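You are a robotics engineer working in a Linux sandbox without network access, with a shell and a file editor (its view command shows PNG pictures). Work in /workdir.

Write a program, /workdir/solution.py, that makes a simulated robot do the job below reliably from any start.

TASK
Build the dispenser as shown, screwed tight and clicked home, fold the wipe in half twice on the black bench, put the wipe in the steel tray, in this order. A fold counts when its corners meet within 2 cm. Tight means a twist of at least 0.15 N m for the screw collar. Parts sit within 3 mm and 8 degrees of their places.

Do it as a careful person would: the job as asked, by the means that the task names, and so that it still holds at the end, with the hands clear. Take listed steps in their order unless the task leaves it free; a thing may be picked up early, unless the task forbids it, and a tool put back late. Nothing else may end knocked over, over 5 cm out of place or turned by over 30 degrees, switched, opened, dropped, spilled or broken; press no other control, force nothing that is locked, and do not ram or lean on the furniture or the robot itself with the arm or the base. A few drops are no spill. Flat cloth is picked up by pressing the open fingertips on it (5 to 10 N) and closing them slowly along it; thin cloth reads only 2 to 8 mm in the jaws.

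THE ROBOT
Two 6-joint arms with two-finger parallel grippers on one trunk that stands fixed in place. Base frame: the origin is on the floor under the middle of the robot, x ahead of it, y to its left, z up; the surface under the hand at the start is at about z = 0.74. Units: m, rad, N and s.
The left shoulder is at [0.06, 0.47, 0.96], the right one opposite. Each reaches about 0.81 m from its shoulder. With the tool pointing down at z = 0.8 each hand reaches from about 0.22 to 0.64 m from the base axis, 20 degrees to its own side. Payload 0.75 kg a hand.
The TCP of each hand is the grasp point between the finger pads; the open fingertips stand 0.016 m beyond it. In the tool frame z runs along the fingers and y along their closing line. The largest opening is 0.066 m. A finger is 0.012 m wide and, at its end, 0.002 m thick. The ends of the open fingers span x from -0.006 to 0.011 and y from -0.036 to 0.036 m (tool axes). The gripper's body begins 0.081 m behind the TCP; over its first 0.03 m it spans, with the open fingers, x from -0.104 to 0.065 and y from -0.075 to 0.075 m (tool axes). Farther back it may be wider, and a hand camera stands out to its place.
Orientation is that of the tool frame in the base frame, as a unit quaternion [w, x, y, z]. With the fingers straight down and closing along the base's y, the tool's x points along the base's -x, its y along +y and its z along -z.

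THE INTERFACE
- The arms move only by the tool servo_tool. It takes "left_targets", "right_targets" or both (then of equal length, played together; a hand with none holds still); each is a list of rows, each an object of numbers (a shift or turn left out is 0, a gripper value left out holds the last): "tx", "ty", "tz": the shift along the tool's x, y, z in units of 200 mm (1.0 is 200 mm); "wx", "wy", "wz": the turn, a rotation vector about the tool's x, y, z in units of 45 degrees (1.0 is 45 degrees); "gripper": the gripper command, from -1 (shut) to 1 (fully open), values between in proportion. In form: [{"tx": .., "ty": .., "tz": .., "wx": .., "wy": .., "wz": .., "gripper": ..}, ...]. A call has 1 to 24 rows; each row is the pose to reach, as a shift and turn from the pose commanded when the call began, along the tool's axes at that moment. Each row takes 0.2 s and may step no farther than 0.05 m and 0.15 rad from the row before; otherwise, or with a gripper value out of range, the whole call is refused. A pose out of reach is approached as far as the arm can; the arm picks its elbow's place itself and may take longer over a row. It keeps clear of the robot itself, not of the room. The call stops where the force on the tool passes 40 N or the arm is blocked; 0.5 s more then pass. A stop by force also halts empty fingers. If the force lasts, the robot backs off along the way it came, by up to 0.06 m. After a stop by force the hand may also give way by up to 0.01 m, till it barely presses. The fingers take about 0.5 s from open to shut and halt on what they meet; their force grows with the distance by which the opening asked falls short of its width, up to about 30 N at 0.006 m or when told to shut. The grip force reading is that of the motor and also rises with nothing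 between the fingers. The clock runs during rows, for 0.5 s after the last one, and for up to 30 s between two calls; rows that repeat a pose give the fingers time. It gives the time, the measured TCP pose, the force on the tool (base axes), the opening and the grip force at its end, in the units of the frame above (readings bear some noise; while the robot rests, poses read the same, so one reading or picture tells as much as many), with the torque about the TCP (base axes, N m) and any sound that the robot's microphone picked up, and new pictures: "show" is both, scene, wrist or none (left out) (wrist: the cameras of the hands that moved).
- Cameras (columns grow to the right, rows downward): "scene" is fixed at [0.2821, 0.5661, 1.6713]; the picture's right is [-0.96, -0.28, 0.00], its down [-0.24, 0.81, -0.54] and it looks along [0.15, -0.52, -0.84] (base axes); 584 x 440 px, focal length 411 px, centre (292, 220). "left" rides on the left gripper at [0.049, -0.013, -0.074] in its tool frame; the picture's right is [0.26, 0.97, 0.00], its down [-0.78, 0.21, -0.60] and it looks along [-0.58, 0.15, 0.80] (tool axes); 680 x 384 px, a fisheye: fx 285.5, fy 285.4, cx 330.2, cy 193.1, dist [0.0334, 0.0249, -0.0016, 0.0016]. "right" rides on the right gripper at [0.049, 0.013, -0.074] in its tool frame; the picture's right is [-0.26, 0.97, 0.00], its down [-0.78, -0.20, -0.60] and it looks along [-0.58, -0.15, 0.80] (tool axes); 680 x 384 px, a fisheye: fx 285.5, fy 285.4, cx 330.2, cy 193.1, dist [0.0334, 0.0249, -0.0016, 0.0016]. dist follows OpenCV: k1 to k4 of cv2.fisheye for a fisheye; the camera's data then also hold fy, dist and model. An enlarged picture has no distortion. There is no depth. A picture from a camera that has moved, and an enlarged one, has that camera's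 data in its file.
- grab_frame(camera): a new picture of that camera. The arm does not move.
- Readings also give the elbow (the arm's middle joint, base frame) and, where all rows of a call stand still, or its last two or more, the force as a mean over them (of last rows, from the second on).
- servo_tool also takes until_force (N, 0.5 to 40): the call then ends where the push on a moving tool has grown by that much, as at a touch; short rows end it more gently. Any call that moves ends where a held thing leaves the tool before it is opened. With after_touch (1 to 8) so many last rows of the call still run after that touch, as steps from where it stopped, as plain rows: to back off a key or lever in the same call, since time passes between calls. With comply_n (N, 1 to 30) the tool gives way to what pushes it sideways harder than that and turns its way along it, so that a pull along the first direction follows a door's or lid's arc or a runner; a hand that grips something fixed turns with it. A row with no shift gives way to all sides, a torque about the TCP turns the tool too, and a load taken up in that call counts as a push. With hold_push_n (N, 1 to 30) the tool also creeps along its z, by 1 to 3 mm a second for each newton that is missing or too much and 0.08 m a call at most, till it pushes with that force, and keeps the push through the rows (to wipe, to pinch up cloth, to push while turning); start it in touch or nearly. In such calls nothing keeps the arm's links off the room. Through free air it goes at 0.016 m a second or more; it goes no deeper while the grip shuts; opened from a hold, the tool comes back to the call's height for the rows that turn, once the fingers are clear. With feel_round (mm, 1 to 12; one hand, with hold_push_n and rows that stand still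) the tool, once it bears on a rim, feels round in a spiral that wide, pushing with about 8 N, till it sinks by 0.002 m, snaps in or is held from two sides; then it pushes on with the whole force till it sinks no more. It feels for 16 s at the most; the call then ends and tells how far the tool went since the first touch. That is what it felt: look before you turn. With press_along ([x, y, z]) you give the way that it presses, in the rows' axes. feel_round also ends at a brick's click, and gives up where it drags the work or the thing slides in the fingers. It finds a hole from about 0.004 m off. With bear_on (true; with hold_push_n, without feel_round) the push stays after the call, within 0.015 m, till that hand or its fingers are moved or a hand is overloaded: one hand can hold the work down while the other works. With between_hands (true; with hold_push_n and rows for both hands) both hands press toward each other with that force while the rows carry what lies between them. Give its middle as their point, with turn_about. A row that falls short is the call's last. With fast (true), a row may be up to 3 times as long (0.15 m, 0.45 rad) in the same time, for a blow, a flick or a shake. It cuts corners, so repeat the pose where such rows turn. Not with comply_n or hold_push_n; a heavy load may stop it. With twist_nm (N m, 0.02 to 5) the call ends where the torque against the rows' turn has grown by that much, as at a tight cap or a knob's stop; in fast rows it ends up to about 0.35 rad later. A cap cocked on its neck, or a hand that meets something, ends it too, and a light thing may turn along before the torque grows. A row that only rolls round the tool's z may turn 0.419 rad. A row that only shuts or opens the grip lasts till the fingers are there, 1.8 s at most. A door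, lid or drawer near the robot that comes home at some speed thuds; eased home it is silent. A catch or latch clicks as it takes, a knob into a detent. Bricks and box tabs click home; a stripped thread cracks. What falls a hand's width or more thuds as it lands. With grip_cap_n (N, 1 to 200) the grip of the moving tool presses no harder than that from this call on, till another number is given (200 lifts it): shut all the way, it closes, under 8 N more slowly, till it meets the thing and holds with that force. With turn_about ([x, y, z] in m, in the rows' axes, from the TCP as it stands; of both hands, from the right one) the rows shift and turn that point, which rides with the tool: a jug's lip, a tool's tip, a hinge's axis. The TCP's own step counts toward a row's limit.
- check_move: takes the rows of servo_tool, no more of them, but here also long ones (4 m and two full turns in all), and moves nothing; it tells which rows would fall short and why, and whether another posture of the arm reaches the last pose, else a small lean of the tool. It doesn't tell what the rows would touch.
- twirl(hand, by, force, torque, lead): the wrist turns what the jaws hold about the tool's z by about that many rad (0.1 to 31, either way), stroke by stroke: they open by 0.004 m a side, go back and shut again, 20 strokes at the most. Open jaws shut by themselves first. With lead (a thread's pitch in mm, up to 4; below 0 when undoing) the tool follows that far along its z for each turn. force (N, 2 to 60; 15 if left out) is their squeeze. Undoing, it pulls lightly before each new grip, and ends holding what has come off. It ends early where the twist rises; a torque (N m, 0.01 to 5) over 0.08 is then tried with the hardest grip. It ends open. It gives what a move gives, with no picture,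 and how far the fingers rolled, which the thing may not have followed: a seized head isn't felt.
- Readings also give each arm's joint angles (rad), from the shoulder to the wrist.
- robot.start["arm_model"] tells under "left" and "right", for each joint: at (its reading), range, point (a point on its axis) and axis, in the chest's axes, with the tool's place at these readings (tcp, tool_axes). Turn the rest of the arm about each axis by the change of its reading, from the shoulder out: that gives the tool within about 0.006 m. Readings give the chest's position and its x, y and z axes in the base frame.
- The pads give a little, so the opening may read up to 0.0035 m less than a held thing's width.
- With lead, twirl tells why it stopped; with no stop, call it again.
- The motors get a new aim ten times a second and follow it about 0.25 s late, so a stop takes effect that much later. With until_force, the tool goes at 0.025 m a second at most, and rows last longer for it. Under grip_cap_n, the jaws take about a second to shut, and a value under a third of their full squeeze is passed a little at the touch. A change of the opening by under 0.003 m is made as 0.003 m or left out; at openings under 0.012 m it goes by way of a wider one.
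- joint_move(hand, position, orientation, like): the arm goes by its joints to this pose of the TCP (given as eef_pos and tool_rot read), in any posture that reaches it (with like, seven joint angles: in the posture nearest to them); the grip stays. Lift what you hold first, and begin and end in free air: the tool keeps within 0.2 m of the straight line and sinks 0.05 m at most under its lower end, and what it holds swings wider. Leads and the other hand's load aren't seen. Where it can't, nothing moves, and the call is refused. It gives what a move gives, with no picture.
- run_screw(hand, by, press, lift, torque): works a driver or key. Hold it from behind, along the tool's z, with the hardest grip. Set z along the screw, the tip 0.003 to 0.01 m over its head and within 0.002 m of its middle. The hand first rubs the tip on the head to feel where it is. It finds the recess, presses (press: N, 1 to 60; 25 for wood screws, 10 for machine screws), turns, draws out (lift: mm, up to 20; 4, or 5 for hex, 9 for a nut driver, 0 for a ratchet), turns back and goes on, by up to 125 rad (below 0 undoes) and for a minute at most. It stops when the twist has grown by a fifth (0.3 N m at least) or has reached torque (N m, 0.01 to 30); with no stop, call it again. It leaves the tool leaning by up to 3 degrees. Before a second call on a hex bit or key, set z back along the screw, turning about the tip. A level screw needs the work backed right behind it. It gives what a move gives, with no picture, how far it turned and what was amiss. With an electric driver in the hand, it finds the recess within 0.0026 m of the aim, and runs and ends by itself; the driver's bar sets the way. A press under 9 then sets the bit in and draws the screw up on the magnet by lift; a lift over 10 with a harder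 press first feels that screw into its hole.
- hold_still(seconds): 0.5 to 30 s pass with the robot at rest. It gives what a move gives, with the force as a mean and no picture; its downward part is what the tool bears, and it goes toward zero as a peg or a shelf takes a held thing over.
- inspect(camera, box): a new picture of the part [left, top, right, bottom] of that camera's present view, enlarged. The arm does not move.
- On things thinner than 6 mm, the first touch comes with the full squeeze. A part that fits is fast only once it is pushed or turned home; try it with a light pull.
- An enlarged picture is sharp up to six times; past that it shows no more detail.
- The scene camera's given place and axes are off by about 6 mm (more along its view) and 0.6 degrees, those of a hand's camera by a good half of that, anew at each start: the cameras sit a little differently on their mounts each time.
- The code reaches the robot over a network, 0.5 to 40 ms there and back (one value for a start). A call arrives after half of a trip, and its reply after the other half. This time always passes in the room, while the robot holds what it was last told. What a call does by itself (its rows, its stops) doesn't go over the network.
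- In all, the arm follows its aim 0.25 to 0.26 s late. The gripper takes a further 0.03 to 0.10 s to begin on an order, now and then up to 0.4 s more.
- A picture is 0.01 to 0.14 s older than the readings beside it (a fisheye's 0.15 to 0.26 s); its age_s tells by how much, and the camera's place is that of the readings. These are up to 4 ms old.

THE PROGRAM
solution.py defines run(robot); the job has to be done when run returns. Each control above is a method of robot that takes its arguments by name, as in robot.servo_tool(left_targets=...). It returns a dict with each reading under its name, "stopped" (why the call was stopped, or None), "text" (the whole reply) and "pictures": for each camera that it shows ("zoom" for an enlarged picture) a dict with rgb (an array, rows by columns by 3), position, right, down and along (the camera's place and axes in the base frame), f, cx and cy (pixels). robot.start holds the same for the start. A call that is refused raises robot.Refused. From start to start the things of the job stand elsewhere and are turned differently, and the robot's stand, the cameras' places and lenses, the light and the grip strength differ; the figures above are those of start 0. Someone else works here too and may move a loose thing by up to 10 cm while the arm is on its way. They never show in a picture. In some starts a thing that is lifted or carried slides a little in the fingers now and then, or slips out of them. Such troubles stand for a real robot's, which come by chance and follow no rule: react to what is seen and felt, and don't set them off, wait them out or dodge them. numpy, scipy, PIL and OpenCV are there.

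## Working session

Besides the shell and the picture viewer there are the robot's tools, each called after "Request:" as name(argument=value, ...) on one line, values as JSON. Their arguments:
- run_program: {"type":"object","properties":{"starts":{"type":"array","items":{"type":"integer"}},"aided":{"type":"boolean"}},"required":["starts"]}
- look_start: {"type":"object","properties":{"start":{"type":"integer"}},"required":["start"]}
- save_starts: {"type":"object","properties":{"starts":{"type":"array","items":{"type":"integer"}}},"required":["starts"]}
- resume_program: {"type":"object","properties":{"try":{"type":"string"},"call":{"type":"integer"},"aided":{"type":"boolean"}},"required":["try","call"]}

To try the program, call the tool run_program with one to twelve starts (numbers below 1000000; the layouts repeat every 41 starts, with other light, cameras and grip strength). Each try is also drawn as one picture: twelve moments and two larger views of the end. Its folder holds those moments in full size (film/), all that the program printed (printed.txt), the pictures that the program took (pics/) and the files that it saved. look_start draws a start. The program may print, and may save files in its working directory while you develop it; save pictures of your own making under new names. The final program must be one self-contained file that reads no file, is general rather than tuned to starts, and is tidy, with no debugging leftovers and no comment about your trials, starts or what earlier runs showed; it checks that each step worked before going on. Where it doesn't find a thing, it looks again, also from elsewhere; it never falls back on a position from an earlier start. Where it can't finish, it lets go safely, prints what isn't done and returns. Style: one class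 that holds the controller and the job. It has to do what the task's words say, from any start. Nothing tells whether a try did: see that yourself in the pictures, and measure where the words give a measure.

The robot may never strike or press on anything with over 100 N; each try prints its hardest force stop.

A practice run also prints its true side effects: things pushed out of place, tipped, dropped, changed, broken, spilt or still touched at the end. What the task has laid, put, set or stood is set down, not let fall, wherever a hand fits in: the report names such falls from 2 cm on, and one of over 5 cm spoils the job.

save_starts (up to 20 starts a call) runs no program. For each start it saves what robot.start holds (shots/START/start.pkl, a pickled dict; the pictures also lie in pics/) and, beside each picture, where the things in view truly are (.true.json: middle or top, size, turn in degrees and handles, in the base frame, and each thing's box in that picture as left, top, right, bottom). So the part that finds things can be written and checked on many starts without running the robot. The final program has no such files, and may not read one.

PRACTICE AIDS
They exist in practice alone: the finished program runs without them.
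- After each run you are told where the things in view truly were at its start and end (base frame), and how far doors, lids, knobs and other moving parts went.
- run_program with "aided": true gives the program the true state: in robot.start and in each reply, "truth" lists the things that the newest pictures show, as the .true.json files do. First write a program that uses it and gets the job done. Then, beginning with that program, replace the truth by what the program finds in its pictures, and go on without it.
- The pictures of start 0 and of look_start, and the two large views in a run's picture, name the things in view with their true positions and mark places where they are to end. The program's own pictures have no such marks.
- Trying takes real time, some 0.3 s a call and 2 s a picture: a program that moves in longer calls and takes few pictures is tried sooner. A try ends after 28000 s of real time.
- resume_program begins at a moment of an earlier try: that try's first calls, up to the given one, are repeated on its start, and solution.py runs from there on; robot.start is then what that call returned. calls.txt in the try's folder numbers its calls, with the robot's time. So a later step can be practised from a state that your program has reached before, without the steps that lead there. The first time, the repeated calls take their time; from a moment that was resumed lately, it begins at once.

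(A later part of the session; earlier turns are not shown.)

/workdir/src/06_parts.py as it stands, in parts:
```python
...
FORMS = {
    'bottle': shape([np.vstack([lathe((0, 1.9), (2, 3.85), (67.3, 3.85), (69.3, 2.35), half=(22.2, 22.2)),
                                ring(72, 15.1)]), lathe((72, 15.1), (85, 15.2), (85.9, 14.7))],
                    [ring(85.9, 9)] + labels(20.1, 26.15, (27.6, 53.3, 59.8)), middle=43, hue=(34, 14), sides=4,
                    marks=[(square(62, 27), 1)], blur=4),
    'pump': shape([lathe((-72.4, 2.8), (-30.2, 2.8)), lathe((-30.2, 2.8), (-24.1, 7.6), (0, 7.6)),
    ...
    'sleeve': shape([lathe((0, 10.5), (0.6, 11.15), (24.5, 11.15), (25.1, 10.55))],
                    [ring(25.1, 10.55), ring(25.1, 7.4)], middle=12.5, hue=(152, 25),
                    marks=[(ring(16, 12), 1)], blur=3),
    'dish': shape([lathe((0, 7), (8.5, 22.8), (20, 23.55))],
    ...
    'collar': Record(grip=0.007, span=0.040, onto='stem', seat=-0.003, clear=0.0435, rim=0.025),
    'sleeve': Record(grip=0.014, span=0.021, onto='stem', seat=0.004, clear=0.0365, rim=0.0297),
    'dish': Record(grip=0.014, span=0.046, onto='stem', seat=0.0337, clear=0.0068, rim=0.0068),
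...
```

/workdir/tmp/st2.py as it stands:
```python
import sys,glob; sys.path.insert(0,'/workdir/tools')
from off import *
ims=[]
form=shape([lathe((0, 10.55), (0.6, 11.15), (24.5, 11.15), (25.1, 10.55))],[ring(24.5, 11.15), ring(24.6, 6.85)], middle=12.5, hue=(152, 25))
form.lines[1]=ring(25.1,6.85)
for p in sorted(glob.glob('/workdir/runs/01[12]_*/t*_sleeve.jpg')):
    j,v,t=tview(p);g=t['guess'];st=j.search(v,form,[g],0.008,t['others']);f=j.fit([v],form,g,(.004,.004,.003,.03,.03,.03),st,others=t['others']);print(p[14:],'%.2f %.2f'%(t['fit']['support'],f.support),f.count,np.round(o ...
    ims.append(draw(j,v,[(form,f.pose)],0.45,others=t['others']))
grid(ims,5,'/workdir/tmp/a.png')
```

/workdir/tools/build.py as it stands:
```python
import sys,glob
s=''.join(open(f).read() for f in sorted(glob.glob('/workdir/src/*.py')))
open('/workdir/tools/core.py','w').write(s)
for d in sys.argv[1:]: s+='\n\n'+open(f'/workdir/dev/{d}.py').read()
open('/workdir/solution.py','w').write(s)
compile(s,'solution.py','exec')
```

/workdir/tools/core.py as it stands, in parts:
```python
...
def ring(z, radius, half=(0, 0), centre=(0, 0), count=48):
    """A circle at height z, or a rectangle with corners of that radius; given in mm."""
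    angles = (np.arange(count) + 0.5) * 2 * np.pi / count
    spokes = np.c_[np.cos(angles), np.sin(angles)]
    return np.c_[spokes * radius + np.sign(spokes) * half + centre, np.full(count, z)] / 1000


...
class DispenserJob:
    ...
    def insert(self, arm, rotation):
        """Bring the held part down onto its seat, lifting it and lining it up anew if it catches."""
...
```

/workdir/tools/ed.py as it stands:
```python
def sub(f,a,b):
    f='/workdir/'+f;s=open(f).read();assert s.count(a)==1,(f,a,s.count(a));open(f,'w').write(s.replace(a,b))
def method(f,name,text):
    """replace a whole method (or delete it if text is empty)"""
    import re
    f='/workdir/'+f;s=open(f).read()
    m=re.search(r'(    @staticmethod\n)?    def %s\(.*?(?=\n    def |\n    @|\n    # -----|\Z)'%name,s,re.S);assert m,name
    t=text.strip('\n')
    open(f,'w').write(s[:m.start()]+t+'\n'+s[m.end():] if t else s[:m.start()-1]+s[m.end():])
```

View /workdir/tmp/a.png

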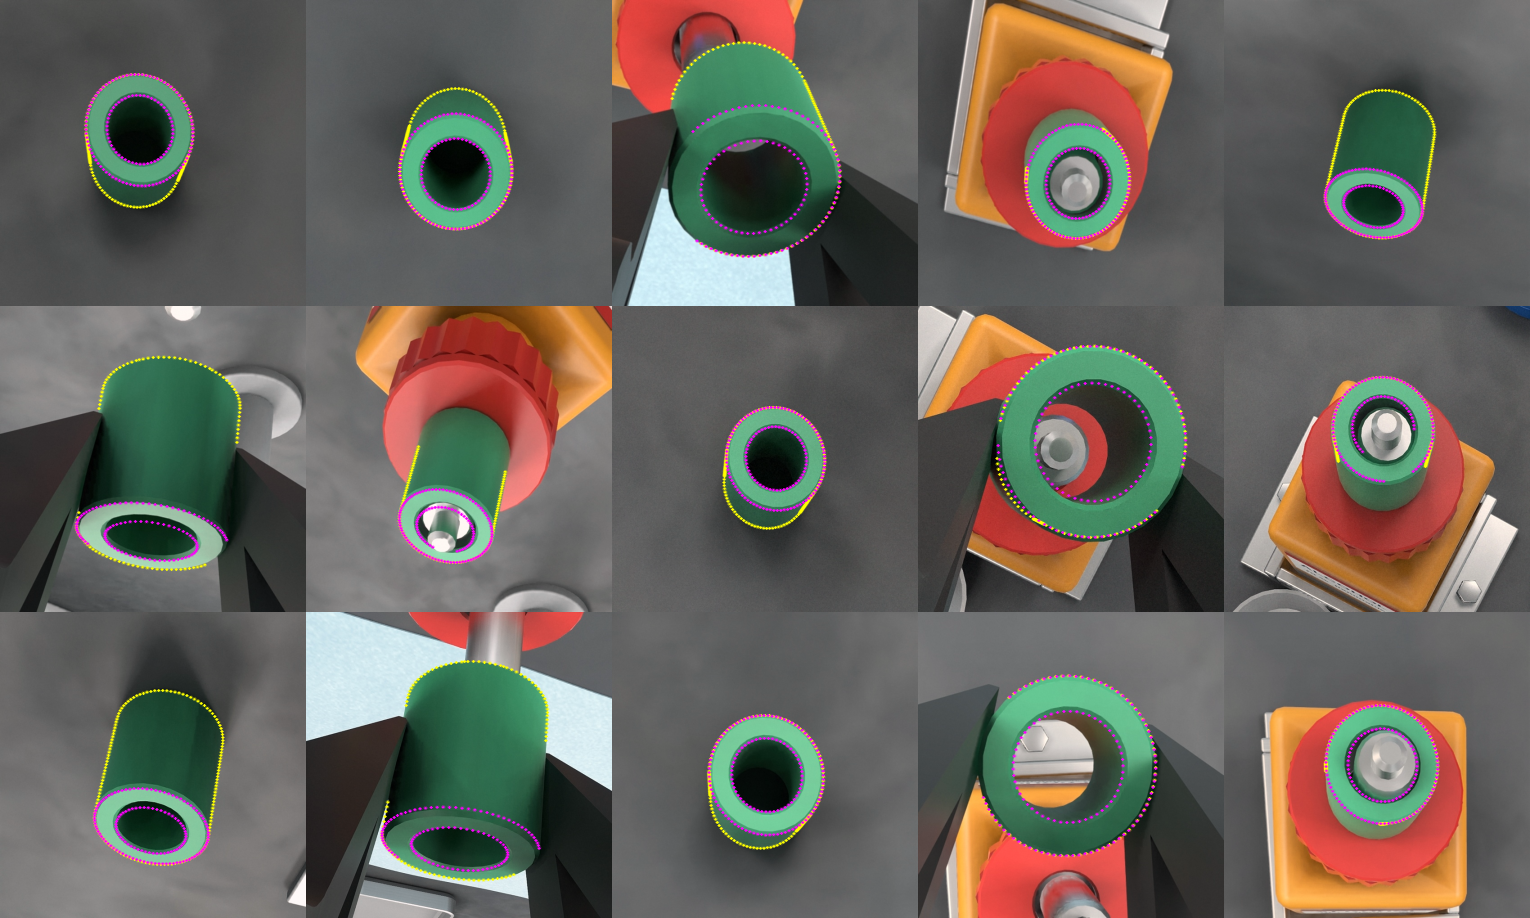

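```bash
cd /workdir && python - <<'EOF'
import sys;sys.path.insert(0,'tools')
from ed import *
P='src/06_parts.py'
sub(P,"""[ring(25.1, 10.55), ring(25.1, 7.4)], middle=12.5, hue=(152, 25),
                    marks=""","""[ring(25.1, 10.55), ring(25.1, 7.4), ring(24.5, 6.8)], [ring(0.6, 6.8)], mouth=(0.0245, 0.0065),
                    middle=12.5, hue=(152, 25), marks=""")
sub(P,"seat=0.004, clear=0.0365, rim=0.0297","seat=0.005, clear=0.0355, rim=0.0287")
sub('tmp/st2.py',"form.lines[1]=ring(25.1,6.85)","form=FORMS['sleeve']")
sub('tmp/st2.py',"g=t['guess'];","g=t['guess'];t['others']=[];")
EOF
python tools/build.py; export OMP_NUM_THREADS=1 OPENBLAS_NUM_THREADS=1; python tmp/st2.py; cat tmp/p1.py
```

```text
011_start10/t21_sight_sleeve.jpg 0.99 0.94 308 [ 5.7  0.3 -0.  -0.4 -1.4 -1.9]
011_start11/t21_sight_sleeve.jpg 1.00 0.96 309 [-0.1  0.3  0.7 -0.6 -4.5  3.6]
011_start11/t23_held_sleeve.jpg 0.82 0.83 233 [ -1.2   1.4  -0.3  -2.9 -12.9   0.2]
011_start11/t26_sight_sleeve.jpg 0.28 0.47 316 [  2.4  -1.8   7.9 -92.6 -29.8   0.3]
011_start12/t21_sight_sleeve.jpg 0.97 0.94 290 [-1.9 -0.5  1.5 -2.   2.5  0.1]
011_start12/t23_held_sleeve.jpg 1.00 1.00 226 [-0.2  0.6 -0.7 -0.5 -3.6 -4.2]
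011_start12/t26_sight_sleeve.jpg 0.70 0.70 290 [-1.2 -1.1  7.9  1.7 -7.1 -0.2]
011_start19/t21_sight_sleeve.jpg 0.99 0.97 309 [-0.1 -0.2  0.6 -3.8  0.5  1.2]
011_start19/t23_held_sleeve.jpg 0.81 0.77 282 [ 2.3 -0.1  0.2 -5.9  5.   9.5]
011_start19/t26_sight_sleeve.jpg 0.59 0.57 308 [  3.1   2.5   7.8  22.7 -32.7  -0.9]
012_start47/t32_sight_sleeve.jpg 1.00 0.96 290 [-0.8 -0.3 -0.1  1.4 -5.9 -1.5]
012_start47/t34_held_sleeve.jpg 0.98 0.97 227 [ 0.8 -0.1 -0.1  6.   4.   4.6]
012_start53/t33_sight_sleeve.jpg 1.00 0.99 311 [-0.6 -0.3  0.9 -2.2 -5.  -2.4]
012_start53/t35_held_sleeve.jpg 0.67 0.71 232 [  1.1  -0.3   1.7 -16.    5.3   1.8]
012_start53/t38_sight_sleeve.jpg 0.46 0.61 319 [   0.3   -2.7    2.8 -139.6   30.7    0.5]
import sys;sys.path.insert(0,'tools')
from off import *
np.set_printoptions(precision=2)
for s in (list(map(int,sys.argv[1:])) or STARTS):
    j=job(f'runs/010_start{s}/start.pkl');W=pickle.load(open(f'tmp/world{s}.pkl','rb'));L=j.left
    for a,e in zip(j.arms,W['errors']):a.errors[:]=e
    for n,T in W['places'].items():j.set_place(n,T,FORMS[n.split()[0]])
    o=[]
    for n,st in STEPS.items():
        t0=time.time();seats=j.seats(n);p=j.plan_transfer(L,n,j.places[n].pose,seats,st.entry-st.seat+.016)
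        o.append('%s %s %.1fs'%(n,p and '%.1f p%.0f'%(p.cost,np.degrees(p.pitch)),time.time()-t0));j.set_place(n,seats[0])
    print(s,' | '.join(o))
```

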